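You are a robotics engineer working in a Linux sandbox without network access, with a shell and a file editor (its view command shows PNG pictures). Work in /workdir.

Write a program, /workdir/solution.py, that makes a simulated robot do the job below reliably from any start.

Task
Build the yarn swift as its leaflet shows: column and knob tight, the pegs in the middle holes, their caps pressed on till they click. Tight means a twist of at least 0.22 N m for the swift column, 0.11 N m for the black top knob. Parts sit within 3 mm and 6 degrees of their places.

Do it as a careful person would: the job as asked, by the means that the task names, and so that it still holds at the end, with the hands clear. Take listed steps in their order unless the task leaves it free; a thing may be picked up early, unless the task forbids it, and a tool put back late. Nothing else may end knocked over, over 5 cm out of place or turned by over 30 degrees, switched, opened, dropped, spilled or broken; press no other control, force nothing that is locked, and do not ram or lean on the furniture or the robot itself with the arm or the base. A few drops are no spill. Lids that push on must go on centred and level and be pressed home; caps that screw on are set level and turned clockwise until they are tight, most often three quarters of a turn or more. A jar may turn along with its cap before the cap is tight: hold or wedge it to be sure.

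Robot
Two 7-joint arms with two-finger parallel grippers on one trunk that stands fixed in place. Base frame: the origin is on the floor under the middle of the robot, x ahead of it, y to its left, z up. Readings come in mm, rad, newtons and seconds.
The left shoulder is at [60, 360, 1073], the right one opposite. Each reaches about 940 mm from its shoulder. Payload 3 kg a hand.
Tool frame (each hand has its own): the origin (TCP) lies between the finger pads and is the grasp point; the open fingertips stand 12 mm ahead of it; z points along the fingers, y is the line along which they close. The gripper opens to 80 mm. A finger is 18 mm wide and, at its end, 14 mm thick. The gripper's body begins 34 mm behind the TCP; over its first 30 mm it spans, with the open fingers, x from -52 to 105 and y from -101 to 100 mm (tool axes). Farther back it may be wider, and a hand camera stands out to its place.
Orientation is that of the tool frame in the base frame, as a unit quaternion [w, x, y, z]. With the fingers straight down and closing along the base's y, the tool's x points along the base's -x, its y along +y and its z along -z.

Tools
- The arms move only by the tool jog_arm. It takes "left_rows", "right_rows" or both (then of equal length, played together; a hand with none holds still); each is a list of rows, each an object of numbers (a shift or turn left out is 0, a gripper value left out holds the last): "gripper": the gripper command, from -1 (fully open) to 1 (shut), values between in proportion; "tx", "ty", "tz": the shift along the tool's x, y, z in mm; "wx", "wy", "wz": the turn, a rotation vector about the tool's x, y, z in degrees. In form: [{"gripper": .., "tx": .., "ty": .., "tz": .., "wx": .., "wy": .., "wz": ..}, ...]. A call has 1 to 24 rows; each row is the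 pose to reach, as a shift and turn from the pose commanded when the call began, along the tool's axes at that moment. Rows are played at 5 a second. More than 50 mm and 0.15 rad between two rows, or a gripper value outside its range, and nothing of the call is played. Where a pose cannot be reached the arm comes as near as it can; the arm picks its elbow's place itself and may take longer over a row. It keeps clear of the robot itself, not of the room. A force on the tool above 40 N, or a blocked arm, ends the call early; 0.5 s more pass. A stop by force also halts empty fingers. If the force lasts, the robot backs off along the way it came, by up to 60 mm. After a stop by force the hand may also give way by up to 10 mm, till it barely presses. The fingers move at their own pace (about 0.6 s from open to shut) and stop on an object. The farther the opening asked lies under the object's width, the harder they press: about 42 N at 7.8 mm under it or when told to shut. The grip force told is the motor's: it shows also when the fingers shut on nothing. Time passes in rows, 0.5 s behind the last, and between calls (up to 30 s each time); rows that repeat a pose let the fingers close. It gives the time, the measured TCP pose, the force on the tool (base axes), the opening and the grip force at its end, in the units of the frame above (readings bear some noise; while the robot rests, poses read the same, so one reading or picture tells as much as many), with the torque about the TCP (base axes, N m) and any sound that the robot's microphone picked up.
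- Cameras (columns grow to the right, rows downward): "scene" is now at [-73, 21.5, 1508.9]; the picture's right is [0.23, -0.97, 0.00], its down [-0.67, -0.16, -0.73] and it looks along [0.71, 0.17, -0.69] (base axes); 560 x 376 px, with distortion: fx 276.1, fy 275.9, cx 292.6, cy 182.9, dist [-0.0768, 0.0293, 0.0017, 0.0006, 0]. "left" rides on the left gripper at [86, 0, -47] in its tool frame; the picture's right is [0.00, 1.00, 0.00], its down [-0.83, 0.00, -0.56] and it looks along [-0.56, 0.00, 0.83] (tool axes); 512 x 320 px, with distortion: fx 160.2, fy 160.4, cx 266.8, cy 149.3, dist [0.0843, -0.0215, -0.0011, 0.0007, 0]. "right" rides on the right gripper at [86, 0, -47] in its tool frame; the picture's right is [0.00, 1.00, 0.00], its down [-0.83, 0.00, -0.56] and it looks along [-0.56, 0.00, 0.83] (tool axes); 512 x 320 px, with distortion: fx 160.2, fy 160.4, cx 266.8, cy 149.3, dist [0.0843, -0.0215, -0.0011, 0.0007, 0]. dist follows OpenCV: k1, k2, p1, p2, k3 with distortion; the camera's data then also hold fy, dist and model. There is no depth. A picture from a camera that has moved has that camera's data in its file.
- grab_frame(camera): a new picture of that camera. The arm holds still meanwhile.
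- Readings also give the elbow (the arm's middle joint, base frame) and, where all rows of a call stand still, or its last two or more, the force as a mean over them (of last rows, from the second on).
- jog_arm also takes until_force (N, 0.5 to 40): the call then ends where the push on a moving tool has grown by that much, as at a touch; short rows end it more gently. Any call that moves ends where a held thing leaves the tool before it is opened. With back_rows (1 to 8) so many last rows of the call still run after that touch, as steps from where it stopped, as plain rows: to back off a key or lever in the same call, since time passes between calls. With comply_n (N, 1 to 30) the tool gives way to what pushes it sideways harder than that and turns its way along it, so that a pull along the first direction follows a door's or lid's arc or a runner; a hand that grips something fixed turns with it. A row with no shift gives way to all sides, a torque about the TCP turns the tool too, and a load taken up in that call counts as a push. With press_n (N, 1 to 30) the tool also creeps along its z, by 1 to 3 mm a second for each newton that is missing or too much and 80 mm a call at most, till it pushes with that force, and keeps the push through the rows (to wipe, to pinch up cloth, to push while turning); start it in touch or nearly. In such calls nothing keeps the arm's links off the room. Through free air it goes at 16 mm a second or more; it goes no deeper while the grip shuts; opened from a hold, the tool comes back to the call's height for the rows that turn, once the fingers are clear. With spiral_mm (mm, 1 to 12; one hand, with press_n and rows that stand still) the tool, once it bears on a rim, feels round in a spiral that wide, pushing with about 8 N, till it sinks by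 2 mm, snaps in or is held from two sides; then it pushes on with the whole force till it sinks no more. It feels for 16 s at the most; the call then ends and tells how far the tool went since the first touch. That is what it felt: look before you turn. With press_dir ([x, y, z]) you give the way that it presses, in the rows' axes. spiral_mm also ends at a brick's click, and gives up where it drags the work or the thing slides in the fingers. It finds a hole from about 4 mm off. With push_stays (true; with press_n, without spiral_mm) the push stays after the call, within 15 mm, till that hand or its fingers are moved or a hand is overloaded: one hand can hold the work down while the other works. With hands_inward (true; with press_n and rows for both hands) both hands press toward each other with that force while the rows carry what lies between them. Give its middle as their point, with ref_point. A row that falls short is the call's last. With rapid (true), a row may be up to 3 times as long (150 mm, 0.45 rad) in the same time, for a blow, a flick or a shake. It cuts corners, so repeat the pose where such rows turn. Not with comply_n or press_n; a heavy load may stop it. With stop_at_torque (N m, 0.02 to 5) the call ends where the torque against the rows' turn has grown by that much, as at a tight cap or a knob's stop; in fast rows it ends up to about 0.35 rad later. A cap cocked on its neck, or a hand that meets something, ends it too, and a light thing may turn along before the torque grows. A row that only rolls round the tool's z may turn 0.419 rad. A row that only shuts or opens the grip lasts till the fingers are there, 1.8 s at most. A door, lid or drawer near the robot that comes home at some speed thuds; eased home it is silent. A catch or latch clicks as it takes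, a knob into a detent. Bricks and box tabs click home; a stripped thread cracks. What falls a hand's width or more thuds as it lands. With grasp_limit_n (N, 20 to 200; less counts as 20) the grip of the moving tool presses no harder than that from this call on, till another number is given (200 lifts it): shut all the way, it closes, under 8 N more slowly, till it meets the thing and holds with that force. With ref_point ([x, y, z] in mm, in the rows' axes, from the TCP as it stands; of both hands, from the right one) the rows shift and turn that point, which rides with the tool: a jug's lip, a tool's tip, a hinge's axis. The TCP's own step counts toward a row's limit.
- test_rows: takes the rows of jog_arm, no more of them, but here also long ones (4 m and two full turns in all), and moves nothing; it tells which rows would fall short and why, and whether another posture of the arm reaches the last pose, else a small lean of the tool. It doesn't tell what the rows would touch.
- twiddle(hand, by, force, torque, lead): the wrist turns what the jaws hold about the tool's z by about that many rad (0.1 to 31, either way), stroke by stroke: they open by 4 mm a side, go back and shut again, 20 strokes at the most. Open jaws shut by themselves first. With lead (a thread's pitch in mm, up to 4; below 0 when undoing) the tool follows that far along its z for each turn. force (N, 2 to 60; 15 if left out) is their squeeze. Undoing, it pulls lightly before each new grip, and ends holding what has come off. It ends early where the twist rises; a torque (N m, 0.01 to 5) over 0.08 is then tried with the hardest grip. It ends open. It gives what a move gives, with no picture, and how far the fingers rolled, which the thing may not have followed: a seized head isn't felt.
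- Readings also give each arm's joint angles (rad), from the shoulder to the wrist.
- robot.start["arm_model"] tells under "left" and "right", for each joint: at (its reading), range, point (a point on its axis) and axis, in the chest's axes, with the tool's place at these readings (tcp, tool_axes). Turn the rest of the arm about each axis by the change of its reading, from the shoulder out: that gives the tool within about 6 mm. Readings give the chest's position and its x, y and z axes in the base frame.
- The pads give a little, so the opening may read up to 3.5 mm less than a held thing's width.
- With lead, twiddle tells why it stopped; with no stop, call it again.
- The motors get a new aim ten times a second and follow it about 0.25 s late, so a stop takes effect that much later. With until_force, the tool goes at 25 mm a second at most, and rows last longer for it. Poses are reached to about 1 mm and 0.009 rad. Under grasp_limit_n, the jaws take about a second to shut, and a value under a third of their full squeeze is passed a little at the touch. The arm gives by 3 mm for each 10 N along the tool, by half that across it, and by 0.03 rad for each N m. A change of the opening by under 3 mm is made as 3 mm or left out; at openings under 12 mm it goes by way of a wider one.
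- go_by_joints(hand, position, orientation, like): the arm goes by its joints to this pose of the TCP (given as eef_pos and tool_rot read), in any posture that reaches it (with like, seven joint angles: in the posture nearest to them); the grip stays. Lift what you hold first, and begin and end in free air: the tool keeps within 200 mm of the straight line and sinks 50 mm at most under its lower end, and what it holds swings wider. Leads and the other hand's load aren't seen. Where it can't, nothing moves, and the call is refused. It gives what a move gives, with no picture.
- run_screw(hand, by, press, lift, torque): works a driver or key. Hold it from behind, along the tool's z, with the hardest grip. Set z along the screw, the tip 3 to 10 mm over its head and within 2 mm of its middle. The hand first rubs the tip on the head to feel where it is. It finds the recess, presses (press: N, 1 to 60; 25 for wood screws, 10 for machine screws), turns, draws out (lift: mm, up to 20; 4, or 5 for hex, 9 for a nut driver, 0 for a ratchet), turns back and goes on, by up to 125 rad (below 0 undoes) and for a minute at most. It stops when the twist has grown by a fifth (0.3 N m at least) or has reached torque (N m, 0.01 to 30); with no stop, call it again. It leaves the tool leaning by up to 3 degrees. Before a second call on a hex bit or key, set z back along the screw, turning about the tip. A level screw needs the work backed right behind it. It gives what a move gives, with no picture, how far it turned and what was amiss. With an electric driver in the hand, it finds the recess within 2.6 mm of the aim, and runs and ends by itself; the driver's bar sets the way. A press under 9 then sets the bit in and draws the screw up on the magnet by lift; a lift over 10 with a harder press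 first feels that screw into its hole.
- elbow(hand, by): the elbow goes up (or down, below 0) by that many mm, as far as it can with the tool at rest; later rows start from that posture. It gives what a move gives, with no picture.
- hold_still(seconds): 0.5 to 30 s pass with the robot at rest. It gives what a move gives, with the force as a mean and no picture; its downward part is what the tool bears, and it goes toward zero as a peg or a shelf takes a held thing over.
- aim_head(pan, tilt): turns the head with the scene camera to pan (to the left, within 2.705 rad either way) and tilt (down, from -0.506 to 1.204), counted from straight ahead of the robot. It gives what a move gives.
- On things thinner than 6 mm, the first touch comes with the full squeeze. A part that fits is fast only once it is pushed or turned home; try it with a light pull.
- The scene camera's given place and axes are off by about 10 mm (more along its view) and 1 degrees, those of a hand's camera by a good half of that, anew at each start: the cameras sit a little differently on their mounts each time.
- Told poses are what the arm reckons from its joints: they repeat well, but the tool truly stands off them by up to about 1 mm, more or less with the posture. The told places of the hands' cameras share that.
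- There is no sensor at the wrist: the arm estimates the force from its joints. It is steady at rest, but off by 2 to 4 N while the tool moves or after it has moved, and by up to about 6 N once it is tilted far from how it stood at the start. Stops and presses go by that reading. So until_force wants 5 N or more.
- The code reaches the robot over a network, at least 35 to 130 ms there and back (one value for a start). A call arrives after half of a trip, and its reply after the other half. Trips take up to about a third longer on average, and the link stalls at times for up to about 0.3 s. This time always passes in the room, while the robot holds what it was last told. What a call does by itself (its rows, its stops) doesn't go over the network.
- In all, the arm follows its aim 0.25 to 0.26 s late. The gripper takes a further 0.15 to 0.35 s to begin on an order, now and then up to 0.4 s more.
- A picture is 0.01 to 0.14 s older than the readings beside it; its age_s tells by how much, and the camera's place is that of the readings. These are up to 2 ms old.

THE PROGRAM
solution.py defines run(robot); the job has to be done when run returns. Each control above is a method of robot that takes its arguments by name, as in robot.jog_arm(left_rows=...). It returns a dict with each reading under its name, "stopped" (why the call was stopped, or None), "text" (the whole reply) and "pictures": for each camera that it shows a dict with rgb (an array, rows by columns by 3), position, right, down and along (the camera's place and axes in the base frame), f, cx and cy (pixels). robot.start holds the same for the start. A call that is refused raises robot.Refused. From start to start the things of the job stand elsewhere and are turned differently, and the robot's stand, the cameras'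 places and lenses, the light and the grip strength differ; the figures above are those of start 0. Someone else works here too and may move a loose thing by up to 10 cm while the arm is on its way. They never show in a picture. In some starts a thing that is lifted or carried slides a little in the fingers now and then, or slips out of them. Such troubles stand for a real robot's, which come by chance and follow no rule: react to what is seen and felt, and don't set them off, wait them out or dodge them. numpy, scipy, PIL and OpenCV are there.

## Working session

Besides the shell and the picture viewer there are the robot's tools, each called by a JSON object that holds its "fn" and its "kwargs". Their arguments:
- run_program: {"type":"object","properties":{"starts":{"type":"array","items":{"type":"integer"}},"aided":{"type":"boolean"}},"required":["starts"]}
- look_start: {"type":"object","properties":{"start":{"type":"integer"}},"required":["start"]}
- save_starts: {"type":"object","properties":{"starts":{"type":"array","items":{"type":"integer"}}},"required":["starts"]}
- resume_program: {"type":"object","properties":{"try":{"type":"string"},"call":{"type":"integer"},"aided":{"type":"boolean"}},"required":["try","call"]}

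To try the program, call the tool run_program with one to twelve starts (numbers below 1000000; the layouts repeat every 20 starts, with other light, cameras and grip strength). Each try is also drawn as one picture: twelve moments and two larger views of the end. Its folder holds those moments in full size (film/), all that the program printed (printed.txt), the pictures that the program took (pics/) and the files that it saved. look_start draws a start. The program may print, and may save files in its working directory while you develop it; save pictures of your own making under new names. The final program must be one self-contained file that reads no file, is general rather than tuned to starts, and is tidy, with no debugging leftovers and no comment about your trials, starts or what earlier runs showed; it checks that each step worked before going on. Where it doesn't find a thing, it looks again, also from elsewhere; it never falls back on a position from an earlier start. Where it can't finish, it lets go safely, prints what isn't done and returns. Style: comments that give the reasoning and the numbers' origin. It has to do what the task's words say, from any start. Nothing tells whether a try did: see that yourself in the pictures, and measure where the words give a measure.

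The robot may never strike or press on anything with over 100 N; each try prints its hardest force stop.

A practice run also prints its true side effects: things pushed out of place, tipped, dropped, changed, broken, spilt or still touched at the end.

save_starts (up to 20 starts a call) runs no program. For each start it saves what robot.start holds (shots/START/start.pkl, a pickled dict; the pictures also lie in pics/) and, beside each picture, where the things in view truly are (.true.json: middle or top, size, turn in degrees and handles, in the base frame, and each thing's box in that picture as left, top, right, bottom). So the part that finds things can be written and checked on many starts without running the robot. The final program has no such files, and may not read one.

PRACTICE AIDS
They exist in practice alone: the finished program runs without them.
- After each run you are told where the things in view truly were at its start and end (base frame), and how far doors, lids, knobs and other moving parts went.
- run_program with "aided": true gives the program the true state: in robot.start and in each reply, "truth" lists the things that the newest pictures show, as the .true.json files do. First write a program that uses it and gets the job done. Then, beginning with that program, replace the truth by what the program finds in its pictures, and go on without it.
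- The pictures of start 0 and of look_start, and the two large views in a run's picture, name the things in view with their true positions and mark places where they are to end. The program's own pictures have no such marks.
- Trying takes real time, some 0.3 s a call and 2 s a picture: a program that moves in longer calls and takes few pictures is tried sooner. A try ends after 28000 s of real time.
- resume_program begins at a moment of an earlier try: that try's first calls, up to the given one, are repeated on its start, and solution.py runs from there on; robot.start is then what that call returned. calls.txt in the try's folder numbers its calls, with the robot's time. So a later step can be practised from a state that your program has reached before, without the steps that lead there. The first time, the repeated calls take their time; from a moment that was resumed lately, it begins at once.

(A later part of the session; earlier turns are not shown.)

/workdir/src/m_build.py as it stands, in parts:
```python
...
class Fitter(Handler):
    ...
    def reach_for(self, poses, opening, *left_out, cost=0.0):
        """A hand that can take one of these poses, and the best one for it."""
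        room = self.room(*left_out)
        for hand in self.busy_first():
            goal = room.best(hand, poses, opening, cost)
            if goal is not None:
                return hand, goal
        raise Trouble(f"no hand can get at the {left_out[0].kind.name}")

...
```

{"fn": "run_program", "kwargs": {"starts": [162,168,171,172,174,175,176,177,178,179], "aided": true}}

```text
start 162: the program ran to its end; ended at 1413 s after 910 calls; force stops 0; side effects: none; picture: runs/038_start162/film.png
truly, at the start (base frame, mm): studded swift foot middle [818.0, 260.0, 762.0], turned -110.0 degrees; cross foot middle [695.0, 108.0, 756.0], turned -97.0 degrees; white bearing ring middle [650.0, 331.0, 748.0], turned 20.0 degrees; brass washer middle [626.0, 130.0, 747.0], turned 121.0 degrees; pale swift arm middle [729.0, 461.0, 755.0], turned 2.0 degrees; dark swift arm middle [765.0, 410.0, 755.0], turned 0.0 degrees; skein peg middle [627.0, -49.0, 791.0], turned -94.0 degrees; skein peg middle [669.0, -52.0, 791.0], turned -94.0 degrees; skein peg middle [711.0, -55.0, 791.0], turned -94.0 degrees; skein peg middle [753.0, -58.0, 791.0], turned -94.0 degrees; swift column middle [867.0, 70.0, 785.0], turned -131.0 degrees; black top knob middle [909.0, -101.0, 757.0], turned -96.0 degrees; green peg cap middle [604.0, -136.0, 754.0], turned -177.0 degrees; green peg cap middle [784.0, -106.0, 754.0], turned -113.0 degrees; green peg cap middle [856.0, -137.0, 754.0], turned 0.0 degrees; green peg cap middle [771.0, 2.0, 754.0], turned 2.0 degrees
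truly, at the end (base frame, mm): studded swift foot middle [688.0, 203.0, 762.0], turned -138.0 degrees; cross foot middle [687.0, 203.0, 756.0], turned 132.0 degrees; brass washer middle [688.0, 203.0, 835.0], turned -2.0 degrees; pale swift arm middle [687.0, 203.0, 823.0], turned -136.0 degrees; dark swift arm middle [687.0, 203.0, 823.0], turned -47.0 degrees; skein peg middle [765.0, 118.0, 861.0], turned -56.0 degrees; skein peg middle [610.0, 288.0, 861.0], turned -117.0 degrees; skein peg middle [770.0, 283.0, 861.0], turned 163.0 degrees; skein peg middle [605.0, 123.0, 861.0], turned -76.0 degrees; swift column middle [688.0, 203.0, 807.0], turned -18.0 degrees; black top knob middle [688.0, 203.0, 851.0], turned 169.0 degrees; green peg cap middle [770.0, 283.0, 902.0], turned 135.0 degrees; green peg cap middle [605.0, 123.0, 902.0], turned -170.0 degrees; green peg cap middle [609.0, 288.0, 902.0], turned -13.0 degrees; green peg cap middle [765.0, 118.0, 902.0], turned -82.0 degrees; black end cap middle [598.0, 573.0, 751.0], turned -90.0 degrees

start 168: the program ran to its end; ended at 1308 s after 817 calls; force stops 0; side effects: none; picture: runs/038_start168/film.png
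truly, at the start (base frame, mm): studded swift foot middle [760.0, 73.0, 762.0], turned -138.0 degrees; cross foot middle [634.0, -41.0, 756.0], turned -46.0 degrees; white bearing ring middle [674.0, 153.0, 748.0], turned 137.0 degrees; brass washer middle [634.0, 190.0, 747.0], turned -159.0 degrees; pale swift arm middle [867.0, 212.0, 755.0], turned -46.0 degrees; dark swift arm middle [930.0, 266.0, 755.0], turned -34.0 degrees; skein peg middle [503.0, -9.0, 791.0], turned -130.0 degrees; skein peg middle [535.0, -36.0, 791.0], turned -130.0 degrees; skein peg middle [568.0, -63.0, 791.0], turned -130.0 degrees; skein peg middle [600.0, -90.0, 791.0], turned -130.0 degrees; swift column middle [717.0, -261.0, 785.0], turned -154.0 degrees; black top knob middle [542.0, -167.0, 757.0], turned 67.0 degrees; green peg cap middle [582.0, 104.0, 754.0], turned 91.0 degrees; green peg cap middle [430.0, -3.0, 754.0], turned -164.0 degrees; green peg cap middle [754.0, -22.0, 754.0], turned -10.0 degrees; green peg cap middle [660.0, -165.0, 754.0], turned 19.0 degrees
truly, at the end (base frame, mm): studded swift foot middle [643.0, 75.0, 762.0], turned -86.0 degrees; cross foot middle [643.0, 74.0, 756.0], turned -176.0 degrees; brass washer middle [643.0, 75.0, 835.0], turned -170.0 degrees; pale swift arm middle [643.0, 74.0, 823.0], turned -85.0 degrees; dark swift arm middle [643.0, 74.0, 823.0], turned 3.0 degrees; skein peg middle [758.0, 81.0, 861.0], turned -63.0 degrees; skein peg middle [653.0, -41.0, 861.0], turned -159.0 degrees; skein peg middle [528.0, 67.0, 861.0], turned 148.0 degrees; skein peg middle [633.0, 189.0, 861.0], turned 166.0 degrees; swift column middle [643.0, 75.0, 807.0], turned 88.0 degrees; black top knob middle [643.0, 75.0, 851.0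], turned 101.0 degrees; green peg cap middle [758.0, 81.0, 902.0], turned 87.0 degrees; green peg cap middle [633.0, 189.0, 902.0], turned 123.0 degrees; green peg cap middle [653.0, -41.0, 902.0], turned 98.0 degrees; green peg cap middle [528.0, 67.0, 902.0], turned 124.0 degrees

start 171: the program ran to its end; ended at 1105 s after 730 calls; force stops 0; side effects: ys peg3 on the floor; picture: runs/038_start171/film.png
truly, at the start (base frame, mm): studded swift foot middle [646.0, 178.0, 762.0], turned -122.0 degrees; cross foot middle [611.0, -29.0, 756.0], turned -47.0 degrees; white bearing ring middle [786.0, 57.0, 748.0], turned -150.0 degrees; brass washer middle [765.0, -2.0, 747.0], turned -57.0 degrees; pale swift arm middle [846.0, 211.0, 755.0], turned -48.0 degrees; dark swift arm middle [911.0, 268.0, 755.0], turned -53.0 degrees; skein peg middle [503.0, -1.0, 791.0], turned -137.0 degrees; skein peg middle [532.0, -32.0, 791.0], turned -137.0 degrees; skein peg middle [561.0, -62.0, 791.0], turned -137.0 degrees; skein peg middle [589.0, -93.0, 791.0], turned -137.0 degrees; swift column middle [725.0, -275.0, 785.0], turned 138.0 degrees; black top knob middle [667.0, -232.0, 757.0], turned -127.0 degrees; green peg cap middle [443.0, -48.0, 754.0], turned 149.0 degrees; green peg cap middle [483.0, -108.0, 754.0], turned -108.0 degrees; green peg cap middle [693.0, 63.0, 754.0], turned -157.0 degrees; green peg cap middle [567.0, -170.0, 754.0], turned -128.0 degrees
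truly, at the end (base frame, mm): studded swift foot middle [686.0, 144.0, 762.0], turned -98.0 degrees; cross foot middle [686.0, 144.0, 756.0], turned -8.0 degrees; brass washer middle [686.0, 144.0, 835.0], turned 62.0 degrees; pale swift arm middle [686.0, 144.0, 823.0], turned -91.0 degrees; dark swift arm middle [686.0, 144.0, 823.0], turned -2.0 degrees; skein peg middle [801.0, 139.0, 861.0], turned -61.0 degrees; skein peg middle [684.0, 29.0, 861.0], turned -172.0 degrees; skein peg middle [571.0, 148.0, 861.0], turned -62.0 degrees; skein peg middle [682.0, 307.0, 7.0], turned 180.0 degrees; swift column middle [686.0, 144.0, 807.0], turned -178.0 degrees; black top knob middle [686.0, 144.0, 851.0], turned -61.0 degrees; green peg cap middle [443.0, -48.0, 754.0], turned 149.0 degrees; green peg cap middle [483.0, -108.0, 754.0], turned -108.0 degrees; green peg cap middle [657.0, -126.0, 754.0], turned -97.0 degrees; green peg cap middle [568.0, -169.0, 754.0], turned -128.0 degrees

start 172: the program ran to its end; ended at 1207 s after 780 calls; force stops 0; side effects: none; picture: runs/038_start172/film.png
truly, at the start (base frame, mm): studded swift foot middle [687.0, 10.0, 762.0], turned -99.0 degrees; cross foot middle [660.0, -149.0, 756.0], turned -2.0 degrees; white bearing ring middle [565.0, 24.0, 748.0], turned 41.0 degrees; brass washer middle [747.0, 319.0, 747.0], turned 146.0 degrees; pale swift arm middle [714.0, 199.0, 755.0], turned 6.0 degrees; dark swift arm middle [706.0, 264.0, 755.0], turned 2.0 degrees; skein peg middle [582.0, -207.0, 791.0], turned -90.0 degrees; skein peg middle [624.0, -207.0, 791.0], turned -90.0 degrees; skein peg middle [666.0, -207.0, 791.0], turned -90.0 degrees; skein peg middle [708.0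, -207.0, 791.0], turned -90.0 degrees; swift column middle [718.0, -282.0, 785.0], turned -78.0 degrees; black top knob middle [761.0, -82.0, 757.0], turned -76.0 degrees; green peg cap middle [554.0, -277.0, 754.0], turned -9.0 degrees; green peg cap middle [615.0, -264.0, 754.0], turned -74.0 degrees; green peg cap middle [845.0, -85.0, 754.0], turned 19.0 degrees; green peg cap middle [846.0, -227.0, 754.0], turned -161.0 degrees
truly, at the end (base frame, mm): studded swift foot middle [685.0, 39.0, 762.0], turned -128.0 degrees; cross foot middle [685.0, 39.0, 756.0], turned 142.0 degrees; brass washer middle [685.0, 38.0, 835.0], turned -11.0 degrees; pale swift arm middle [684.0, 39.0, 823.0], turned -128.0 degrees; dark swift arm middle [684.0, 39.0, 823.0], turned -36.0 degrees; skein peg middle [755.0, 129.0, 861.0], turned -76.0 degrees; skein peg middle [592.0, 106.0, 861.0], turned -97.0 degrees; skein peg middle [614.0, -53.0, 861.0], turned -67.0 degrees; skein peg middle [777.0, -29.0, 861.0], turned -6.0 degrees; swift column middle [685.0, 39.0, 807.0], turned 71.0 degrees; black top knob middle [685.0, 39.0, 851.0], turned 15.0 degrees; green peg cap middle [614.0, -53.0, 902.0], turned -16.0 degrees; green peg cap middle [592.0, 106.0, 902.0], turned -7.0 degrees; green peg cap middle [777.0, -29.0, 902.0], turned 135.0 degrees; green peg cap middle [755.0, 129.0, 902.0], turned 93.0 degrees; blue tension roller middle [540.0, 479.0, 757.0], turned -90.0 degrees

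start 174: the program ran to its end; ended at 2064 s after 1156 calls; force stops 0; side effects: none; picture: runs/038_start174/film.png
truly, at the start (base frame, mm): studded swift foot middle [740.0, 38.0, 762.0], turned 159.0 degrees; cross foot middle [563.0, 99.0, 756.0], turned 96.0 degrees; white bearing ring middle [784.0, 264.0, 748.0], turned 57.0 degrees; brass washer middle [590.0, 260.0, 747.0], turned 78.0 degrees; pale swift arm middle [707.0, 343.0, 755.0], turned 1.0 degrees; dark swift arm middle [799.0, 437.0, 755.0], turned -175.0 degrees; skein peg middle [582.0, -57.0, 791.0], turned -90.0 degrees; skein peg middle [624.0, -57.0, 791.0], turned -90.0 degrees; skein peg middle [666.0, -57.0, 791.0], turned -90.0 degrees; skein peg middle [708.0, -57.0, 791.0], turned -90.0 degrees; swift column middle [818.0, 134.0, 785.0], turned -105.0 degrees; black top knob middle [729.0, -135.0, 757.0], turned 91.0 degrees; green peg cap middle [569.0, -120.0, 754.0], turned 160.0 degrees; green peg cap middle [640.0, -139.0, 754.0], turned 4.0 degrees; green peg cap middle [843.0, -108.0, 754.0], turned 130.0 degrees; green peg cap middle [777.0, -88.0, 754.0], turned 61.0 degrees
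truly, at the end (base frame, mm): studded swift foot middle [698.0, 126.0, 762.0], turned 53.0 degrees; cross foot middle [697.0, 126.0, 756.0], turned 143.0 degrees; brass washer middle [698.0, 126.0, 835.0], turned 115.0 degrees; pale swift arm middle [698.0, 126.0, 823.0], turned -121.0 degrees; dark swift arm middle [698.0, 126.0, 823.0], turned 149.0 degrees; skein peg middle [797.0, 67.0, 861.0], turned -48.0 degrees; skein peg middle [639.0, 28.0, 861.0], turned 107.0 degrees; skein peg middle [599.0, 185.0, 861.0], turned -43.0 degrees; skein peg middle [739.0, 193.0, 840.0], turned -30.0 degrees; swift column middle [698.0, 126.0, 807.0], turned -61.0 degrees; black top knob middle [698.0, 126.0, 851.0], turned -132.0 degrees; green peg cap middle [567.0, -117.0, 754.0], turned 161.0 degrees; green peg cap middle [640.0, -135.0, 754.0], turned 8.0 degrees; green peg cap middle [565.0, 315.0, 754.0], turned 130.0 degrees; green peg cap middle [599.0, 185.0, 902.0], turned -162.0 degrees; black end cap middle [548.0, 573.0, 751.0], turned -90.0 degrees

start 175: the program ran to its end; ended at 1355 s after 877 calls; force stops 1, the hardest at 40 N; side effects: none; picture: runs/038_start175/film.png
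truly, at the start (base frame, mm): studded swift foot middle [709.0, 37.0, 762.0], turned 2.0 degrees; cross foot middle [666.0, -102.0, 756.0], turned -2.0 degrees; white bearing ring middle [640.0, 115.0, 748.0], turned -145.0 degrees; brass washer middle [727.0, 174.0, 747.0], turned -138.0 degrees; pale swift arm middle [690.0, 227.0, 755.0], turned 3.0 degrees; dark swift arm middle [693.0, 326.0, 755.0], turned 7.0 degrees; skein peg middle [577.0, -161.0, 791.0], turned -90.0 degrees; skein peg middle [619.0, -161.0, 791.0], turned -90.0 degrees; skein peg middle [661.0, -161.0, 791.0], turned -90.0 degrees; skein peg middle [703.0, -161.0, 791.0], turned -90.0 degrees; swift column middle [830.0, -125.0, 785.0], turned -118.0 degrees; black top knob middle [787.0, -32.0, 757.0], turned -39.0 degrees; green peg cap middle [573.0, -238.0, 754.0], turned 30.0 degrees; green peg cap middle [633.0, -220.0, 754.0], turned -116.0 degrees; green peg cap middle [835.0, -202.0, 754.0], turned 55.0 degrees; green peg cap middle [821.0, -252.0, 754.0], turned -121.0 degrees
truly, at the end (base frame, mm): studded swift foot middle [670.0, 21.0, 762.0], turned -155.0 degrees; cross foot middle [669.0, 21.0, 756.0], turned 115.0 degrees; brass washer middle [669.0, 21.0, 835.0], turned -158.0 degrees; pale swift arm middle [669.0, 21.0, 823.0], turned -154.0 degrees; dark swift arm middle [669.0, 21.0, 823.0], turned -66.0 degrees; skein peg middle [716.0, -84.0, 861.0], turned -15.0 degrees; skein peg middle [565.0, -29.0, 861.0], turned 131.0 degrees; skein peg middle [773.0, 71.0, 861.0], turned 100.0 degrees; skein peg middle [622.0, 126.0, 861.0], turned -1.0 degrees; swift column middle [670.0, 21.0, 807.0], turned 21.0 degrees; black top knob middle [670.0, 21.0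, 851.0], turned 153.0 degrees; green peg cap middle [773.0, 71.0, 902.0], turned -37.0 degrees; green peg cap middle [716.0, -84.0, 902.0], turned -57.0 degrees; green peg cap middle [565.0, -29.0, 902.0], turned 23.0 degrees; green peg cap middle [622.0, 126.0, 902.0], turned -67.0 degrees; blue tension roller middle [540.0, 529.0, 757.0], turned -90.0 degrees

start 176: the program ran to its end; ended at 1210 s after 773 calls; force stops 1, the hardest at 40 N; side effects: none; picture: runs/038_start176/film.png
truly, at the start (base frame, mm): studded swift foot middle [782.0, 66.0, 762.0], turned 110.0 degrees; cross foot middle [734.0, -96.0, 756.0], turned -3.0 degrees; white bearing ring middle [646.0, 135.0, 748.0], turned -92.0 degrees; brass washer middle [626.0, 70.0, 747.0], turned -140.0 degrees; pale swift arm middle [700.0, 260.0, 755.0], turned 1.0 degrees; dark swift arm middle [722.0, 319.0, 755.0], turned -3.0 degrees; skein peg middle [595.0, -165.0, 791.0], turned -89.0 degrees; skein peg middle [637.0, -164.0, 791.0], turned -89.0 degrees; skein peg middle [679.0, -163.0, 791.0], turned -89.0 degrees; skein peg middle [721.0, -162.0, 791.0], turned -89.0 degrees; swift column middle [780.0, -180.0, 785.0], turned -125.0 degrees; black top knob middle [851.0, -158.0, 757.0], turned 86.0 degrees; green peg cap middle [570.0, 34.0, 754.0], turned 0.0 degrees; green peg cap middle [640.0, -212.0, 754.0], turned -95.0 degrees; green peg cap middle [718.0, -222.0, 754.0], turned -31.0 degrees; green peg cap middle [903.0, -198.0, 754.0], turned 144.0 degrees
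truly, at the end (base frame, mm): studded swift foot middle [653.0, 24.0, 762.0], turned 24.0 degrees; cross foot middle [652.0, 25.0, 756.0], turned 114.0 degrees; brass washer middle [652.0, 25.0, 835.0], turned -86.0 degrees; pale swift arm middle [652.0, 25.0, 823.0], turned -155.0 degrees; dark swift arm middle [652.0, 25.0, 823.0], turned -66.0 degrees; skein peg middle [698.0, -81.0, 861.0], turned -62.0 degrees; skein peg middle [756.0, 74.0, 861.0], turned 100.0 degrees; skein peg middle [548.0, -25.0, 861.0], turned -108.0 degrees; skein peg middle [606.0, 130.0, 861.0], turned -33.0 degrees; swift column middle [653.0, 24.0, 807.0], turned 3.0 degrees; black top knob middle [653.0, 24.0, 851.0], turned -98.0 degrees; green peg cap middle [756.0, 74.0, 902.0], turned -65.0 degrees; green peg cap middle [548.0, -25.0, 902.0], turned -157.0 degrees; green peg cap middle [606.0, 130.0, 902.0], turned 11.0 degrees; green peg cap middle [698.0, -81.0, 902.0], turned -53.0 degrees; blue tension roller middle [540.0, 529.0, 757.0], turned -90.0 degrees

start 177: the program ran to its end; ended at 1349 s after 867 calls; force stops 1, the hardest at 40 N; side effects: none; picture: runs/038_start177/film.png
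truly, at the start (base frame, mm): studded swift foot middle [707.0, 197.0, 762.0], turned -84.0 degrees; cross foot middle [746.0, 2.0, 756.0], turned -2.0 degrees; white bearing ring middle [617.0, 265.0, 748.0], turned -137.0 degrees; brass washer middle [593.0, 163.0, 747.0], turned -119.0 degrees; pale swift arm middle [715.0, 350.0, 755.0], turned 0.0 degrees; dark swift arm middle [697.0, 438.0, 755.0], turned -3.0 degrees; skein peg middle [602.0, -59.0, 791.0], turned -89.0 degrees; skein peg middle [644.0, -58.0, 791.0], turned -89.0 degrees; skein peg middle [686.0, -57.0, 791.0], turned -89.0 degrees; skein peg middle [728.0, -57.0, 791.0], turned -89.0 degrees; swift column middle [823.0, 94.0, 785.0], turned 46.0 degrees; black top knob middle [908.0, -109.0, 757.0], turned -25.0 degrees; green peg cap middle [567.0, 43.0, 754.0], turned -74.0 degrees; green peg cap middle [703.0, -135.0, 754.0], turned -88.0 degrees; green peg cap middle [771.0, 279.0, 754.0], turned -137.0 degrees; green peg cap middle [844.0, -131.0, 754.0], turned 154.0 degrees
truly, at the end (base frame, mm): studded swift foot middle [695.0, 184.0, 762.0], turned -23.0 degrees; cross foot middle [695.0, 184.0, 756.0], turned -113.0 degrees; brass washer middle [695.0, 183.0, 835.0], turned -135.0 degrees; pale swift arm middle [695.0, 183.0, 823.0], turned -17.0 degrees; dark swift arm middle [695.0, 183.0, 823.0], turned -106.0 degrees; skein peg middle [726.0, 294.0, 861.0], turned -123.0 degrees; skein peg middle [805.0, 151.0, 861.0], turned -76.0 degrees; skein peg middle [758.0, 80.0, 752.0], turned 160.0 degrees; skein peg middle [585.0, 216.0, 861.0], turned -92.0 degrees; swift column middle [695.0, 184.0, 807.0], turned 157.0 degrees; black top knob middle [695.0, 184.0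, 851.0], turned 91.0 degrees; green peg cap middle [805.0, 151.0, 902.0], turned -91.0 degrees; green peg cap middle [585.0, 216.0, 902.0], turned 15.0 degrees; green peg cap middle [726.0, 294.0, 902.0], turned 161.0 degrees; green peg cap middle [805.0, -126.0, 754.0], turned 155.0 degrees; blue tension roller middle [540.0, 629.0, 757.0], turned -90.0 degrees

start 178: the program ran to its end; ended at 1444 s after 892 calls; force stops 0; side effects: none; picture: runs/038_start178/film.png
truly, at the start (base frame, mm): studded swift foot middle [654.0, 139.0, 762.0], turned 124.0 degrees; cross foot middle [709.0, -37.0, 756.0], turned -11.0 degrees; white bearing ring middle [818.0, 212.0, 748.0], turned 150.0 degrees; brass washer middle [522.0, 193.0, 747.0], turned 45.0 degrees; pale swift arm middle [692.0, 311.0, 755.0], turned 1.0 degrees; dark swift arm middle [703.0, 381.0, 755.0], turned -6.0 degrees; skein peg middle [583.0, -115.0, 791.0], turned -88.0 degrees; skein peg middle [625.0, -113.0, 791.0], turned -88.0 degrees; skein peg middle [667.0, -112.0, 791.0], turned -88.0 degrees; skein peg middle [709.0, -110.0, 791.0], turned -88.0 degrees; swift column middle [929.0, -133.0, 785.0], turned -164.0 degrees; black top knob middle [771.0, 86.0, 757.0], turned -176.0 degrees; green peg cap middle [530.0, 24.0, 754.0], turned 171.0 degrees; green peg cap middle [662.0, -182.0, 754.0], turned -76.0 degrees; green peg cap middle [818.0, -173.0, 754.0], turned -44.0 degrees; green peg cap middle [743.0, -198.0, 754.0], turned 33.0 degrees
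truly, at the end (base frame, mm): studded swift foot middle [651.0, 140.0, 762.0], turned 174.0 degrees; cross foot middle [651.0, 139.0, 756.0], turned -96.0 degrees; brass washer middle [651.0, 140.0, 835.0], turned -2.0 degrees; pale swift arm middle [651.0, 140.0, 823.0], turned -2.0 degrees; dark swift arm middle [651.0, 140.0, 823.0], turned -92.0 degrees; skein peg middle [682.0, -175.0, 752.0], turned -144.0 degrees; skein peg middle [535.0, 143.0, 861.0], turned -62.0 degrees; skein peg middle [654.0, 255.0, 861.0], turned -133.0 degrees; skein peg middle [766.0, 136.0, 861.0], turned 74.0 degrees; swift column middle [651.0, 140.0, 807.0], turned -36.0 degrees; black top knob middle [651.0, 140.0, 851.0], turned 76.0 degrees; green peg cap middle [766.0, 136.0, 902.0], turned -145.0 degrees; green peg cap middle [662.0, -182.0, 754.0], turned -76.0 degrees; green peg cap middle [585.0, -175.0, 754.0], turned -134.0 degrees; green peg cap middle [535.0, 143.0, 902.0], turned 150.0 degrees; black end cap middle [548.0, 523.0, 751.0], turned -90.0 degrees

start 179: the program ran to its end; ended at 1153 s after 764 calls; force stops 0; side effects: none; picture: runs/038_start179/film.png
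truly, at the start (base frame, mm): studded swift foot middle [581.0, 241.0, 762.0], turned -80.0 degrees; cross foot middle [600.0, 80.0, 756.0], turned -1.0 degrees; white bearing ring middle [687.0, 142.0, 748.0], turned 165.0 degrees; brass washer middle [509.0, 293.0, 747.0], turned 59.0 degrees; pale swift arm middle [613.0, 399.0, 755.0], turned 3.0 degrees; dark swift arm middle [716.0, 488.0, 755.0], turned -8.0 degrees; skein peg middle [528.0, -16.0, 791.0], turned -86.0 degrees; skein peg middle [570.0, -13.0, 791.0], turned -86.0 degrees; skein peg middle [612.0, -9.0, 791.0], turned -86.0 degrees; skein peg middle [654.0, -6.0, 791.0], turned -86.0 degrees; swift column middle [855.0, -49.0, 785.0], turned -2.0 degrees; black top knob middle [788.0, -68.0, 757.0], turned -92.0 degrees; green peg cap middle [448.0, 220.0, 754.0], turned -57.0 degrees; green peg cap middle [563.0, -82.0, 754.0], turned -55.0 degrees; green peg cap middle [727.0, 13.0, 754.0], turned -152.0 degrees; green peg cap middle [731.0, -35.0, 754.0], turned -100.0 degrees
truly, at the end (base frame, mm): studded swift foot middle [556.0, 214.0, 762.0], turned -37.0 degrees; cross foot middle [556.0, 214.0, 756.0], turned -127.0 degrees; brass washer middle [556.0, 213.0, 835.0], turned 96.0 degrees; pale swift arm middle [556.0, 213.0, 823.0], turned -36.0 degrees; dark swift arm middle [556.0, 213.0, 823.0], turned -127.0 degrees; skein peg middle [626.0, 305.0, 861.0], turned -83.0 degrees; skein peg middle [650.0, 147.0, 861.0], turned -100.0 degrees; skein peg middle [488.0, 122.0, 861.0], turned -169.0 degrees; skein peg middle [463.0, 280.0, 861.0], turned -82.0 degrees; swift column middle [556.0, 214.0, 807.0], turned -146.0 degrees; black top knob middle [556.0, 214.0, 851.0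], turned 82.0 degrees; green peg cap middle [626.0, 305.0, 902.0], turned -108.0 degrees; green peg cap middle [650.0, 147.0, 902.0], turned -3.0 degrees; green peg cap middle [463.0, 280.0, 902.0], turned 147.0 degrees; green peg cap middle [488.0, 122.0, 902.0], turned 153.0 degrees; geared spindle middle [525.0, 600.0, 794.0], turned -90.0 degrees
```

```bash
cd /workdir; for d in runs/038_*; do echo "== ${d##*/}"; grep -E "TROUBLE|END|Error|Not done|is built|seek|!#|twist of|knob (True|False)|inspected|finish (peg|green)" $d/out.txt | grep -v "TOUCH\|heard: snap'\] z 1[456]" | sed 's/the force on the tool passed its limit at//; s/Trouble(//' | cut -c1-150 | uniq | head -22; done
```

```text
== 038_start162
#109 TROUBLE 'the fingers closed to 7 mm on the studded foot') @ ['make', 'drag', 'grasp']
#132 TROUBLE 'the fingers closed to 7 mm on the studded foot') @ ['make', 'drag', 'grasp']
#155 TROUBLE 'the fingers closed to 7 mm on the studded foot') @ ['make', 'drag', 'grasp']
#179 TROUBLE 'the fingers closed to 7 mm on the studded foot') @ ['make', 'drag', 'grasp']
The column takes a twist of 0.29 N m.
#453 TROUBLE 'no hand can get the pale arm to its seat') @ ['next_move']
#469 TROUBLE 'no hand can get the pale arm to its seat') @ ['next_move']
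   knob True steps 11 black d[-0.1 -0.1 -0.1] studd d[-0.1 0.0 -0.1] y0.0 feet -4.6 askew -4.0
   inspected askew 2.2 ['peg d[0.3 0.4 -0.5] t1/0', 'peg d[-0.8 -0.2 -0.4]', 'peg d[0.2 -0.3 -0.3]', 'peg d[0.1 0.5 -0.5]']
The yarn swift is built.
END #910 t=1413 cpu 447 mem 290
== 038_start168
The column takes a twist of 0.40 N m.
   knob True steps 11 black d[1.1 -0.4 -0.3] studd d[1.1 -0.5 -0.3] y0.2 feet -10.8 askew -9.4
#651 TROUBLE 'no hand can get the peg to its seat') @ ['next_move']
   inspected askew 1.1 ['peg d[-0.3 0.0 -0.3]', 'peg d[1.0 0.1 -0.3]', 'peg d[0.6 1.1 -0.2]', 'peg d[-0.2 0.6 -0.3]']
The yarn swift is built.
END #817 t=1308 cpu 261 mem 239
== 038_start171
The column takes a twist of 0.35 N m.
   knob True steps 11 black d[0.7 0.3 0.2] studd d[0.8 0.4 0.1] y-0.1 feet -8.0 askew -9.1
     !#535  ['heard: thud, thud'] z 152 op 28.3
     !#536  ['heard: thud, thud, thud, thud'] z 187 op 28.3
#610 TROUBLE 'the seat of the green cap leans') @ ['make', 'mount', 'insert', 'line_up']
   #644 seek peg -> ('peg d[178.5 -64.0 -69.1] t90/0', '[375.3 520.3 6.9]', 'fallen', False, '0.56*0.82/108')
#644 TROUBLE 'no hand can get the peg to its seat') @ ['next_move']
#662 TROUBLE 'no hand can get the peg to its seat') @ ['next_move']
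#677 TROUBLE 'no hand can get the peg to its seat') @ ['next_move']
#695 TROUBLE 'no hand can get the peg to its seat') @ ['next_move']
#710 TROUBLE 'no hand can get the peg to its seat') @ ['next_move']
#727 TROUBLE 'no hand can get the peg to its seat') @ ['next_move']
Not done: the peg isn't on; the green cap isn't on; the green cap isn't on; the green cap isn't on; the green cap isn't on.
END #730 t=1105 cpu 175 mem 241
== 038_start172
The column takes a twist of 0.42 N m.
   knob True steps 10 black d[0.3 -0.7 0.1] studd d[0.2 -0.6 0.1] y0.2 feet -7.6 askew -7.0
#703 t=1075 finish peg
   inspected askew 0.1 ['peg d[-0.8 -0.2 -0.3]', 'peg d[-0.6 -0.1 -0.1]', 'peg d[-0.0 0.2 -0.5]', 'peg d[-0.3 -0.1 -0.3]']
The yarn swift is built.
END #780 t=1207 cpu 302 mem 242
== 038_start174
The column takes a twist of 0.51 N m.
   knob True steps 10 black d[-0.6 0.9 0.4] studd d[-1.0 0.7 0.3] y-0.4 feet -7.3 askew -7.5
#627 TROUBLE 'the seat of the green cap leans') @ ['make', 'mount', 'insert', 'line_up']
#664 TROUBLE 'the seat of the green cap leans') @ ['make', 'mount', 'insert', 'line_up']
   #698 seek peg -> False
   #727 seek peg -> False
   #754 seek peg -> False
   #787 seek peg -> False
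#787 TROUBLE 'the peg is nowhere to be seen') @ ['next_move']
   #817 seek peg -> False
   #847 seek peg -> ('peg d[-143.9 -211.8 -47.1] t90/0', '[-18.8 -9.2 28.9]', 'fallen', False, '0.41*0.75/29')
#851 TROUBLE "the peg doesn't show where it should be") @ ['make', 'carry', 'take', 'grasp', 'refit']
   #879 seek peg -> False
   #910 seek peg -> ('peg d[-148.9 -242.1 -47.1] t90/0', '[-23.7 -39.5 28.9]', 'fallen', False, '0.38*0.85/29')
#914 TROUBLE "the peg doesn't show where it should be") @ ['make', 'carry', 'take', 'grasp', 'refit']
   #943 seek peg -> False
   #975 seek peg -> False
   #1004 seek peg -> False
   #1032 seek peg -> False
#1032 TROUBLE 'the peg is nowhere to be seen') @ ['next_move']
   #1061 seek peg -> False
   #1092 seek peg -> False
== 038_start175
#241 TROUBLE "the cross foot doesn't go flush") @ ['finish', 'lap_home']
The column takes a twist of 0.44 N m.
     !#420 stopped in row 1:  40 N (the readings [] z 13 op 36.3
#420 TROUBLE 'the fingers closed to 36 mm on the pale arm') @ ['make', 'mount', 'take', 'grasp']
   knob True steps 11 black d[-0.1 0.1 0.1] studd d[0.0 0.3 -0.0] y-0.4 feet -5.4 askew -3.4
   inspected askew 1.3 ['peg d[0.2 -0.1 -0.0]', 'peg d[0.3 0.8 -0.5]', 'peg d[0.2 0.3 -0.3]', 'peg d[0.1 0.0 -0.5]']
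The yarn swift is built.
END #877 t=1355 cpu 237 mem 240
== 038_start176
     !#46 stopped in row 1:  40 N (the readings [] z 14 op 32.2
#46 TROUBLE 'the fingers closed to 32 mm on the brass washer') @ ['make', 'carry', 'take', 'grasp']
The column takes a twist of 0.42 N m.
   knob True steps 11 black d[-1.3 1.0 0.1] studd d[-1.5 1.3 0.1] y0.5 feet -6.4 askew -4.7
   inspected askew 1.6 ['peg d[-0.0 -0.5 -0.2]', 'peg d[0.3 -1.1 0.0] t2/0', 'peg d[0.6 -0.5 0.2] t1/0', 'peg d[-0.2 0.4 0.0]']
The yarn swift is built.
END #773 t=1210 cpu 126 mem 239
== 038_start177
#57 TROUBLE "the brass washer doesn't show where it should be") @ ['make', 'carry', 'take', 'grasp', 'refit']
   #82 seek brass washer -> ('brass d[-0.2 0.5 0.0]', '[94.9 268.4 2.0]', '', False, '0.73*0.74/191')
     !#147 stopped in row 1:  40 N (the reading [] z 13 op 22.6
The column takes a twist of 0.35 N m.
   knob True steps 11 black d[-0.2 0.5 -0.2] studd d[-0.2 0.5 -0.2] y0.5 feet -7.5 askew -6.1
#764 TROUBLE 'the seat of the green cap leans') @ ['make', 'mount', 'insert', 'line_up']
   #799 seek peg -> ('peg d[0.5 -0.2 9.9] t90/90', '[243.6 254.6 6.9]', 'fallen', False, '0.69*0.81/505')
#799 TROUBLE 'no hand can get the peg to its seat') @ ['next_move']
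#817 TROUBLE 'no hand can get the peg to its seat') @ ['next_move']
#832 TROUBLE 'no hand can get the peg to its seat') @ ['next_move']
#849 TROUBLE 'no hand can get the peg to its seat') @ ['next_move']
#864 TROUBLE 'no hand can get the peg to its seat') @ ['next_move']
Not done: the peg isn't on; the green cap isn't on.
END #867 t=1349 cpu 182 mem 238
== 038_start178
The column takes a twist of 0.43 N m.
     !#375 stopped in row 5: the held thing left the tool; the commanded pose is now the  ['stopped in row 5: the held t'] z 182 op 0.0
#375 TROUBLE 'the left hand was stopped: stopped in row 5: the held thing left the tool; ') @ ['make', 'mount', 'insert', 'line_up', 'go', 'move']
   #401 seek dark arm -> ('dark  d[-0.4 0.2 0.0] y0.1', '[248.3 590.5 10.0]', '', False, '0.71*0.86/640')
   knob True steps 11 black d[0.3 -0.3 -0.2] studd d[0.3 -0.2 -0.1] y0.2 feet -5.9 askew -4.6
#751 TROUBLE 'the fingers met something at the green cap') @ ['make', 'mount', 'take', 'grasp']
   #779 seek peg -> ('peg d[-0.2 0.3 9.9] t90/90', '[108.2 46.7 6.9]', 'fallen', False, '0.79*0.93/482')
   #824 seek peg -> ('peg d[0.1 -0.5 8.9] t90/90', '[167.5 49.9 6.9]', 'fallen', False, '0.81*0.96/466')
#824 TROUBLE 'no hand can get the peg to its seat') @ ['next_move']
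#841 TROUBLE 'no hand can get the peg to its seat') @ ['next_move']
#858 TROUBLE 'no hand can get the peg to its seat') @ ['next_move']
#873 TROUBLE 'no hand can get the peg to its seat') @ ['next_move']
#889 TROUBLE 'no hand can get the peg to its seat') @ ['next_move']
Not done: the peg isn't on; the green cap isn't on; the green cap isn't on.
END #892 t=1444 cpu 183 mem 234
== 038_start179
The column takes a twist of 0.37 N m.
   knob True steps 11 black d[-0.1 -0.2 0.1] studd d[-0.5 -0.5 0.0] y0.4 feet -6.7 askew -6.0
#655 t=981 finish peg
#689 t=1034 finish peg
   inspected askew 2.2 ['peg d[0.8 0.4 -0.6]', 'peg d[0.5 0.3 0.0]', 'peg d[0.4 0.3 0.1]', 'peg d[0.1 0.8 -0.1]']
The yarn swift is built.
END #764 t=1153 cpu 114 mem 241
```

```bash
cd /workdir; grep -B22 -A8 '!#535' runs/038_start171/out.txt | cut -c1-210; echo ======; awk '/mount green cap/{f=1} f' runs/038_start174/out.txt | head -60 | cut -c1-210
```

```text
   swift studd d[0.7 0.8 0.2] y0.0 0.71*0.67/52 brass d[0.4 0.3 0.4] 0.46*0.16/10 black d[0.7 1.5 0.7] 0.66*0.49/32 
   swift studd d[1.0 1.1 0.1] y-0.1 0.70*0.71/56 brass d[0.7 0.3 0.2] 0.38*0.10/11 black d[0.9 1.4 0.4] 0.69*0.48/29 
   swift studd d[0.6 1.2 0.1] y-0.1 0.72*0.72/64 brass d[0.4 0.8 0.2] 0.38*0.12/10 black d[0.7 0.8 0.4] 0.62*0.39/29 
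   swift studd d[0.4 0.9 0.0] y-0.1 0.70*0.68/69 brass d[0.4 0.1 0.1] 0.32*0.17/10 black d[0.6 0.2 0.3] 0.52*0.48/35 
   swift studd d[0.5 1.1 0.0] y-0.2 0.70*0.65/65 brass d[0.4 0.2 0.1] 0.38*0.22/10 black d[0.6 0.3 0.3] 0.53*0.47/29 
   swift studd d[0.6 0.9 0.1] y0.3 0.65*0.56/63 brass d[0.4 -0.3 0.2] 0.44*0.18/11 black d[0.6 0.7 0.4] 0.49*0.00/29 
   swift studd d[0.8 0.7 0.2] y0.0 0.64*0.55/64 brass d[0.6 0.2 0.3] 0.40*0.08/11 black d[0.7 0.1 0.6] 0.58*0.55/29 
   swift studd d[0.8 0.4 0.1] y-0.1 0.62*0.63/39 brass d[0.6 0.4 0.2] 0.12*0.07/6 black d[0.7 0.3 0.2] 0.65*0.64/48 
   knob True steps 11 black d[0.7 0.3 0.2] studd d[0.8 0.4 0.1] y-0.1 feet -8.0 askew -9.1
   swift black d[0.4 0.6 -0.2] 0.69*0.46/38 
#516 t=769 l mount peg t0 218,125>51,455
   refit peg d[0.9 1.4 -0.0] t1/0 0.65*0.90/83
   refit peg d[0.8 0.8 -0.1] 0.51*0.87/95
   load peg d[1.5 -0.3 -0.0] in hand [-1.7 0.6 56.9] 0.55*0.81/71
   load peg d[0.4 0.1 0.4] in hand [-1.0 -0.2 65.8] 0.63*0.57/110
   swift studd d[-0.6 0.1 -0.0] y2.1 0.39*0.69/14 brass - 0.00*0.00/0 black d[-0.3 0.2 -0.0] 0.23*0.02/4 
   load peg d[-0.2 2.0 -11.8] t1/0 in hand [1.7 -0.4 77.4] 0.45*0.68/117
   swift studd d[-0.5 -0.3 -0.0] y1.6 0.47*0.44/25 brass - 0.00*0.00/0 black d[-0.3 -0.1 0.0] 0.24*0.01/13 
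   aim error (tool xy) [-0.9 0.9] tilts 0 0 seat tilt 0.1
     glide z 153.2 lag -0.2 F[0.1 0.4 1.3] op 13.3 
   feel_in True searches 0
     glide z 152.2 lag -0.2 F[0.3 0.6 1.8] op 13.3 
     !#535  ['heard: thud, thud'] z 152 op 28.3
     !#536  ['heard: thud, thud, thud, thud'] z 187 op 28.3
   swift peg d[8.7 -49.6 826.5] t5/90 0.32*0.77/105 
#537 t=798 l mount peg t0 176,127>35,283
   refit peg d[0.3 0.6 -0.0] 0.66*0.86/84
   refit peg d[0.1 0.5 -0.1] 0.58*0.77/96
   load peg d[1.2 -0.3 -0.1] in hand [-0.3 0.5 56.9] 0.56*0.82/72
   load peg d[0.7 0.5 -0.2] in hand [0.3 0.5 56.8] 0.55*0.69/115
   swift studd d[0.5 -0.1 -0.1] y-0.3 0.49*0.54/39 black d[0.5 0.0 -0.2] 0.34*0.06/2 peg d[6.2 -45.6 825.4] t5/90 0.29*0.24/35 
======
#585 t=891 r mount green cap t0 262,87>83,359
   refit green d[-0.8 -0.2 0.0] 0.47*0.88/30
   refit green d[-0.5 -0.4 0.0] 0.62*0.92/62
   load green d[0.6 1.7 0.0] t0/1 in hand [-2.6 -0.1 13.7] 0.48*0.81/47
   load green d[-1.6 0.4 1.5] in hand [-2.5 0.0 13.7] 0.21*0.33/45
   swift studd d[-1.1 0.5 -0.1] y-0.4 0.70*0.69/22 peg d[-1.5 1.1 1.5] 0.00*0.00/0 peg d[-0.1 0.8 0.0] 0.00*0.00/0 
   load green d[1.0 -0.3 0.8] in hand [0.4 0.1 13.7] 0.59*0.35/47
   swift studd d[-1.2 0.5 -0.2] y-0.4 0.77*0.75/48 peg d[-1.4 1.3 1.8] t1/0 0.00*0.00/0 peg d[0.0 1.1 -0.1] t1/0 0.00*0.00/0 
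   aim error (tool xy) [-1.2 0.2] tilts 0 0 seat tilt 0.3
     glide z 158.2 lag -0.0 F[-2.5 0.5 4.2] op 22.3 
   feel_in True searches 0
     glide z 157.8 lag 0.6 F[-2.3 0.6 4.9] op 22.3 
     glide z 157.3 lag 2.6 F[-2.0 0.5 7.6] op 22.3 
     glide z 157.0 lag 4.8 F[-2.3 0.3 10.4] op 22.3 
     glide z 156.6 lag 6.9 F[-1.9 0.1 12.5] op 22.3 
     !#607  ['heard: snap'] z 156 op 22.3
     glide z 155.6 lag 8.4 F[-1.3 1.5 14.7] op 22.3 
     pressed True [-1.3 1.5 14.7] z 155.6 
     glide z 161.5 lag -0.2 F[0.0 2.1 -0.6] op 22.3 
   swift green d[0.2 -0.1 0.7] 0.86*0.46/57 
#611 t=932 l mount green cap t0 53,55>240,400
   refit green d[-2.3 2.2 0.0] 0.48*0.87/27
   refit green d[-0.6 0.8 0.0] 0.50*0.93/55
   load green d[0.9 -2.0 0.0] in hand [-3.3 0.1 12.4] 0.38*0.90/44
   load green d[-0.8 -2.2 0.4] in hand [-3.6 0.3 12.4] 0.35*0.82/42
   swift studd d[-0.2 0.1 -0.0] y-0.3 0.67*0.68/19 peg d[-0.4 -0.3 -0.6] 0.00*0.22/1 green d[2.1 1.6 1.0] t1/0 0.60*0.71/27 LEANING
   load green d[-1.1 -1.9 -0.5] in hand [-3.5 0.4 12.4] 0.42*0.76/42
   swift studd d[-0.6 0.1 -0.1] y-0.4 0.75*0.74/33 peg d[-0.4 0.3 -0.4] 0.58*0.92/53 green d[2.3 1.8 1.2] t1/0 0.63*0.77/58 LEANING
#627 TROUBLE Trouble('the seat of the green cap leans') @ ['make', 'mount', 'insert', 'line_up']
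Trouble: the seat of the green cap leans.
     glide z 221.9 lag -0.6 F[-0.9 -2.3 1.0] op 22.8 
   load green d[0.9 -1.7 0.0] in hand [-3.4 0.3 12.4] 0.48*0.85/42
     glide z 12.4 lag -0.3 F[-0.8 -1.2 0.8] op 22.8 
   #649 stock; missing [] | tilted: [('skein peg', [739.0, 193.0, 840.0], 90)]
#649 t=996 l mount green cap t0 124,36>242,400
   refit green d[0.1 0.6 0.0] 0.48*0.86/26
   refit green d[0.2 1.2 0.0] 0.42*0.93/56
   load green d[0.7 -1.2 0.0] in hand [-2.3 0.1 14.0] 0.49*0.89/41
   load green d[-1.4 -3.0 -2.2] in hand [-2.6 0.0 16.6] 0.35*0.89/40
   swift studd d[-0.3 0.2 -0.1] y-0.4 0.66*0.70/18 peg d[-0.7 -0.2 -0.6] 0.09*0.29/1 green d[1.6 1.2 0.9] 0.58*0.73/27 LEANING
   load green d[-1.5 -2.0 -2.6] in hand [-2.7 0.0 16.6] 0.37*0.88/40
   swift studd d[-0.8 0.1 -0.2] y-0.4 0.74*0.75/33 peg d[-0.6 0.2 -0.6] 0.53*0.91/46 green d[1.5 1.4 0.9] 0.59*0.81/58 LEANING
#664 TROUBLE Trouble('the seat of the green cap leans') @ ['make', 'mount', 'insert', 'line_up']
Trouble: the seat of the green cap leans.
     glide z 227.4 lag 0.2 F[-1.7 -1.4 0.1] op 23.0 
   load green d[-0.1 -3.0 -2.8] in hand [-2.7 0.1 16.6] 0.27*0.91/40
     glide z 17.1 lag 0.2 F[-1.5 -1.9 0.5] op 23.0 
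   #698 seek peg -> False
   #727 seek peg -> False
   #754 seek peg -> False
   #787 seek peg -> False
   #787 stock; missing ['peg'] | tilted: [('skein peg', [739.0, 193.0, 840.0], 90)]
#787 TROUBLE Trouble('the peg is nowhere to be seen') @ ['next_move']
Trouble: the peg is nowhere to be seen.
   #817 seek peg -> False
   #847 seek peg -> ('peg d[-143.9 -211.8 -47.1] t90/0', '[-18.8 -9.2 28.9]', 'fallen', False, '0.41*0.75/29')
   #847 stock; missing [] | tilted: [('skein peg', [739.0, 193.0, 840.0], 90)]
#847 t=1409 l carry peg t13 -20,-49>90,70
#851 TROUBLE Trouble("the peg doesn't show where it should be") @ ['make', 'carry', 'take', 'grasp', 'refit']
Trouble: the peg doesn't show where it should be.
```

```bash
cd /workdir; grep -B45 '#764 TROUBLE' runs/038_start177/out.txt | cut -c1-200 | grep -v "refit\|load"; echo ======; grep -B60 -A3 '#751 TROUBLE' runs/038_start178/out.txt | cut -c1-200| grep -v "refit\|load"
```

```text
   swift studd d[-1.4 0.3 -0.1] y0.3 0.66*0.60/31 peg d[-0.4 -1.4 1.8] t1/0 0.00*0.00/0 green d[0.3 -1.5 -0.1] t1/0 0.00*0.00/0 
   aim error (tool xy) [-0.6 -0.1] tilts 0 0 seat tilt 0.3
     glide z 157.4 lag 0.1 F[0.0 -0.3 0.1] op 22.6 
   feel_in True searches 0
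     glide z 156.4 lag 0.1 F[-0.2 -0.1 -0.2] op 22.6 
     glide z 155.0 lag 1.2 F[-0.4 -0.4 1.8] op 22.6 
     glide z 154.2 lag 2.9 F[0.7 -0.4 4.4] op 22.6 
     glide z 153.7 lag 4.9 F[0.8 -0.8 7.4] op 22.6 
     glide z 153.3 lag 7.0 F[1.0 -0.7 9.9] op 22.6 
     glide z 153.0 lag 9.2 F[0.7 -0.3 14.2] op 22.6 
     !#719  ['heard: snap'] z 152 op 22.6
     glide z 152.0 lag 10.7 F[1.0 -0.4 15.9] op 22.6 
     pressed True [1.0 -0.4 15.9] z 152.0 
     glide z 160.3 lag -0.4 F[-0.2 0.9 0.0] op 22.6 
   swift green d[-0.7 0.8 0.2] 0.81*0.92/63 
#723 t=1102 l mount green cap t0 29,570>211,469
   swift studd d[-0.1 0.1 -0.0] y0.5 0.68*0.73/40 green d[1.9 1.4 0.8] 0.57*0.78/28 green d[0.5 -0.4 -0.6] 0.55*0.58/5 
   swift studd d[0.2 -0.3 -0.2] y0.3 0.71*0.78/90 green d[1.7 1.4 0.2] 0.64*0.71/55 green d[0.6 0.8 0.0] 0.74*0.82/38 LEANING
   aim error (tool xy) [-0.3 -0.9] tilts 0 0 seat tilt 0.3
     glide z 157.8 lag -0.1 F[0.6 0.6 0.5] op 23.0 
   feel_in True searches 0
     glide z 157.8 lag 0.9 F[0.6 0.5 0.5] op 23.0 
     glide z 155.8 lag 1.4 F[0.8 0.4 3.0] op 23.0 
     glide z 155.4 lag 3.5 F[1.0 0.6 6.5] op 23.0 
     glide z 154.9 lag 5.5 F[0.9 1.1 10.5] op 23.0 
     glide z 154.3 lag 7.4 F[0.8 1.9 13.5] op 23.0 
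     !#745  ['heard: snap'] z 153 op 23.0
     glide z 153.4 lag 9.0 F[0.1 1.7 16.3] op 23.0 
     pressed True [0.1 1.7 16.3] z 153.4 
     glide z 161.5 lag 0.2 F[-0.6 0.2 -0.5] op 23.0 
   swift green d[0.9 0.9 0.3] 0.65*0.83/62 
#749 t=1139 r mount green cap t0 289,50>149,247
   swift studd d[0.5 -0.1 0.1] y0.2 0.50*0.48/40 green d[0.0 0.2 -0.1] 0.69*0.76/28 green d[1.2 0.4 -0.2] 0.00*0.00/0 
   swift studd d[0.6 0.3 -0.1] y0.0 0.56*0.43/87 green d[-0.5 -0.1 -0.1] 0.72*0.81/62 green d[-0.1 -0.1 -0.2] 0.51*0.46/16 
#764 TROUBLE Trouble('the seat of the green cap leans') @ ['make', 'mount', 'insert', 'line_up']
======
   swift studd d[-0.1 -0.5 0.0] y0.5 0.71*0.70/56 peg d[0.7 0.5 0.4] 0.00*0.00/0 peg d[0.2 0.7 0.1] 0.00*0.00/0 
   aim error (tool xy) [2.5 0.1] tilts 1 0 seat tilt 0.2
     glide z 163.8 lag 1.8 F[0.2 -1.5 2.5] op 12.5 
   feel_in False searches 1
   swift studd d[-0.1 -0.8 -0.1] y0.6 0.73*0.65/25 peg d[-0.2 -0.5 0.7] 0.00*0.00/0 peg d[0.1 -0.9 0.1] 0.00*0.00/0 
   swift studd d[-0.1 -0.5 0.1] y0.5 0.74*0.71/53 peg d[0.5 0.3 0.8] 0.00*0.00/0 peg d[0.7 0.6 1.4] 0.00*0.00/0 
   aim error (tool xy) [2.8 1.1] tilts 1 0 seat tilt 0.5
     glide z 163.9 lag 1.6 F[0.1 -2.2 3.3] op 12.5 
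   feel_in True searches 1
     glide z 163.4 lag 2.1 F[0.4 -0.6 4.6] op 12.5 
   swift peg d[-119.1 -119.8 4.6] t15/0 0.28*0.21/97 
#688 t=1072 r mount green cap t0 227,27>21,368
   swift studd d[-0.4 0.1 0.0] y-1.2 0.43*0.72/15 peg d[0.3 -0.2 -0.5] 0.79*0.82/87 peg d[-117.1 -111.5 1.1] 0.00*0.00/0 
   swift studd d[-0.3 -0.4 0.1] y0.0 0.50*0.62/29 peg d[0.5 -0.4 0.8] 0.65*0.85/170 peg d[-116.2 -111.9 1.2] 0.00*0.00/0 
   aim error (tool xy) [0.7 0.9] tilts 0 0 seat tilt 0.4
     glide z 158.5 lag 0.2 F[-0.1 -0.2 0.2] op 22.6 
   feel_in True searches 0
     glide z 157.7 lag 0.4 F[-0.4 -0.7 0.6] op 22.6 
     glide z 155.4 lag 0.6 F[0.3 -0.5 0.5] op 22.6 
     glide z 154.3 lag 2.0 F[-0.1 -0.6 4.0] op 22.6 
     glide z 153.9 lag 4.1 F[-0.6 -0.3 7.4] op 22.6 
     glide z 153.4 lag 6.1 F[-0.9 -0.3 9.6] op 22.6 
     glide z 153.1 lag 8.3 F[-1.1 -0.9 13.4] op 22.6 
     !#711  ['heard: snap'] z 152 op 22.6
     glide z 152.2 lag 9.9 F[-2.1 -1.2 15.9] op 22.6 
     pressed True [-2.1 -1.2 15.9] z 152.2 
     glide z 160.2 lag -0.3 F[0.0 0.0 0.0] op 22.6 
   swift green d[2.6 -0.6 1.3] t1/0 0.79*0.69/60 
#715 t=1115 l mount green cap t0 15,250>251,360
   swift studd d[-0.2 -0.7 -0.1] y0.8 0.58*0.54/15 peg d[-116.5 -112.2 -0.7] t3/0 0.19*0.00/4 green d[2.7 -1.8 2.1] t1/0 0.00*0.00/0 
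   swift studd d[-0.3 -0.8 -0.2] y0.7 0.55*0.47/27 peg d[-117.7 -111.9 -0.9] 0.02*0.00/0 green d[2.2 -1.2 1.3] 0.00*0.00/0 
   aim error (tool xy) [-0.5 0.2] tilts 0 0 seat tilt 0.5
     glide z 156.2 lag 0.3 F[-0.5 -1.4 1.8] op 22.4 
   feel_in True searches 0
     glide z 155.2 lag 0.3 F[-0.5 -1.1 2.9] op 22.4 
     glide z 154.5 lag 2.1 F[0.8 -0.6 4.6] op 22.4 
     glide z 154.0 lag 4.1 F[1.0 -1.2 6.9] op 22.4 
     glide z 153.6 lag 6.2 F[1.1 -1.6 10.0] op 22.4 
     glide z 152.8 lag 7.9 F[1.5 -1.6 13.3] op 22.4 
     !#740  ['heard: snap'] z 152 op 22.4
     glide z 152.0 lag 9.6 F[-0.4 -0.6 13.7] op 22.4 
     pressed True [-0.4 -0.6 13.7] z 152.0 
     glide z 161.0 lag 0.0 F[-1.3 -1.1 -1.8] op 22.4 
   swift green d[-0.9 0.3 -0.4] 0.78*0.84/54 
#744 t=1160 r mount green cap t0 146,42>132,250
#751 TROUBLE Trouble('the fingers met something at the green cap') @ ['make', 'mount', 'take', 'grasp']
Trouble: the fingers met something at the green cap.
   #779 seek peg -> ('peg d[-0.2 0.3 9.9] t90/90', '[108.2 46.7 6.9]', 'fallen', False, '0.79*0.93/482')
   #779 stock; missing [] | tilted: []
```

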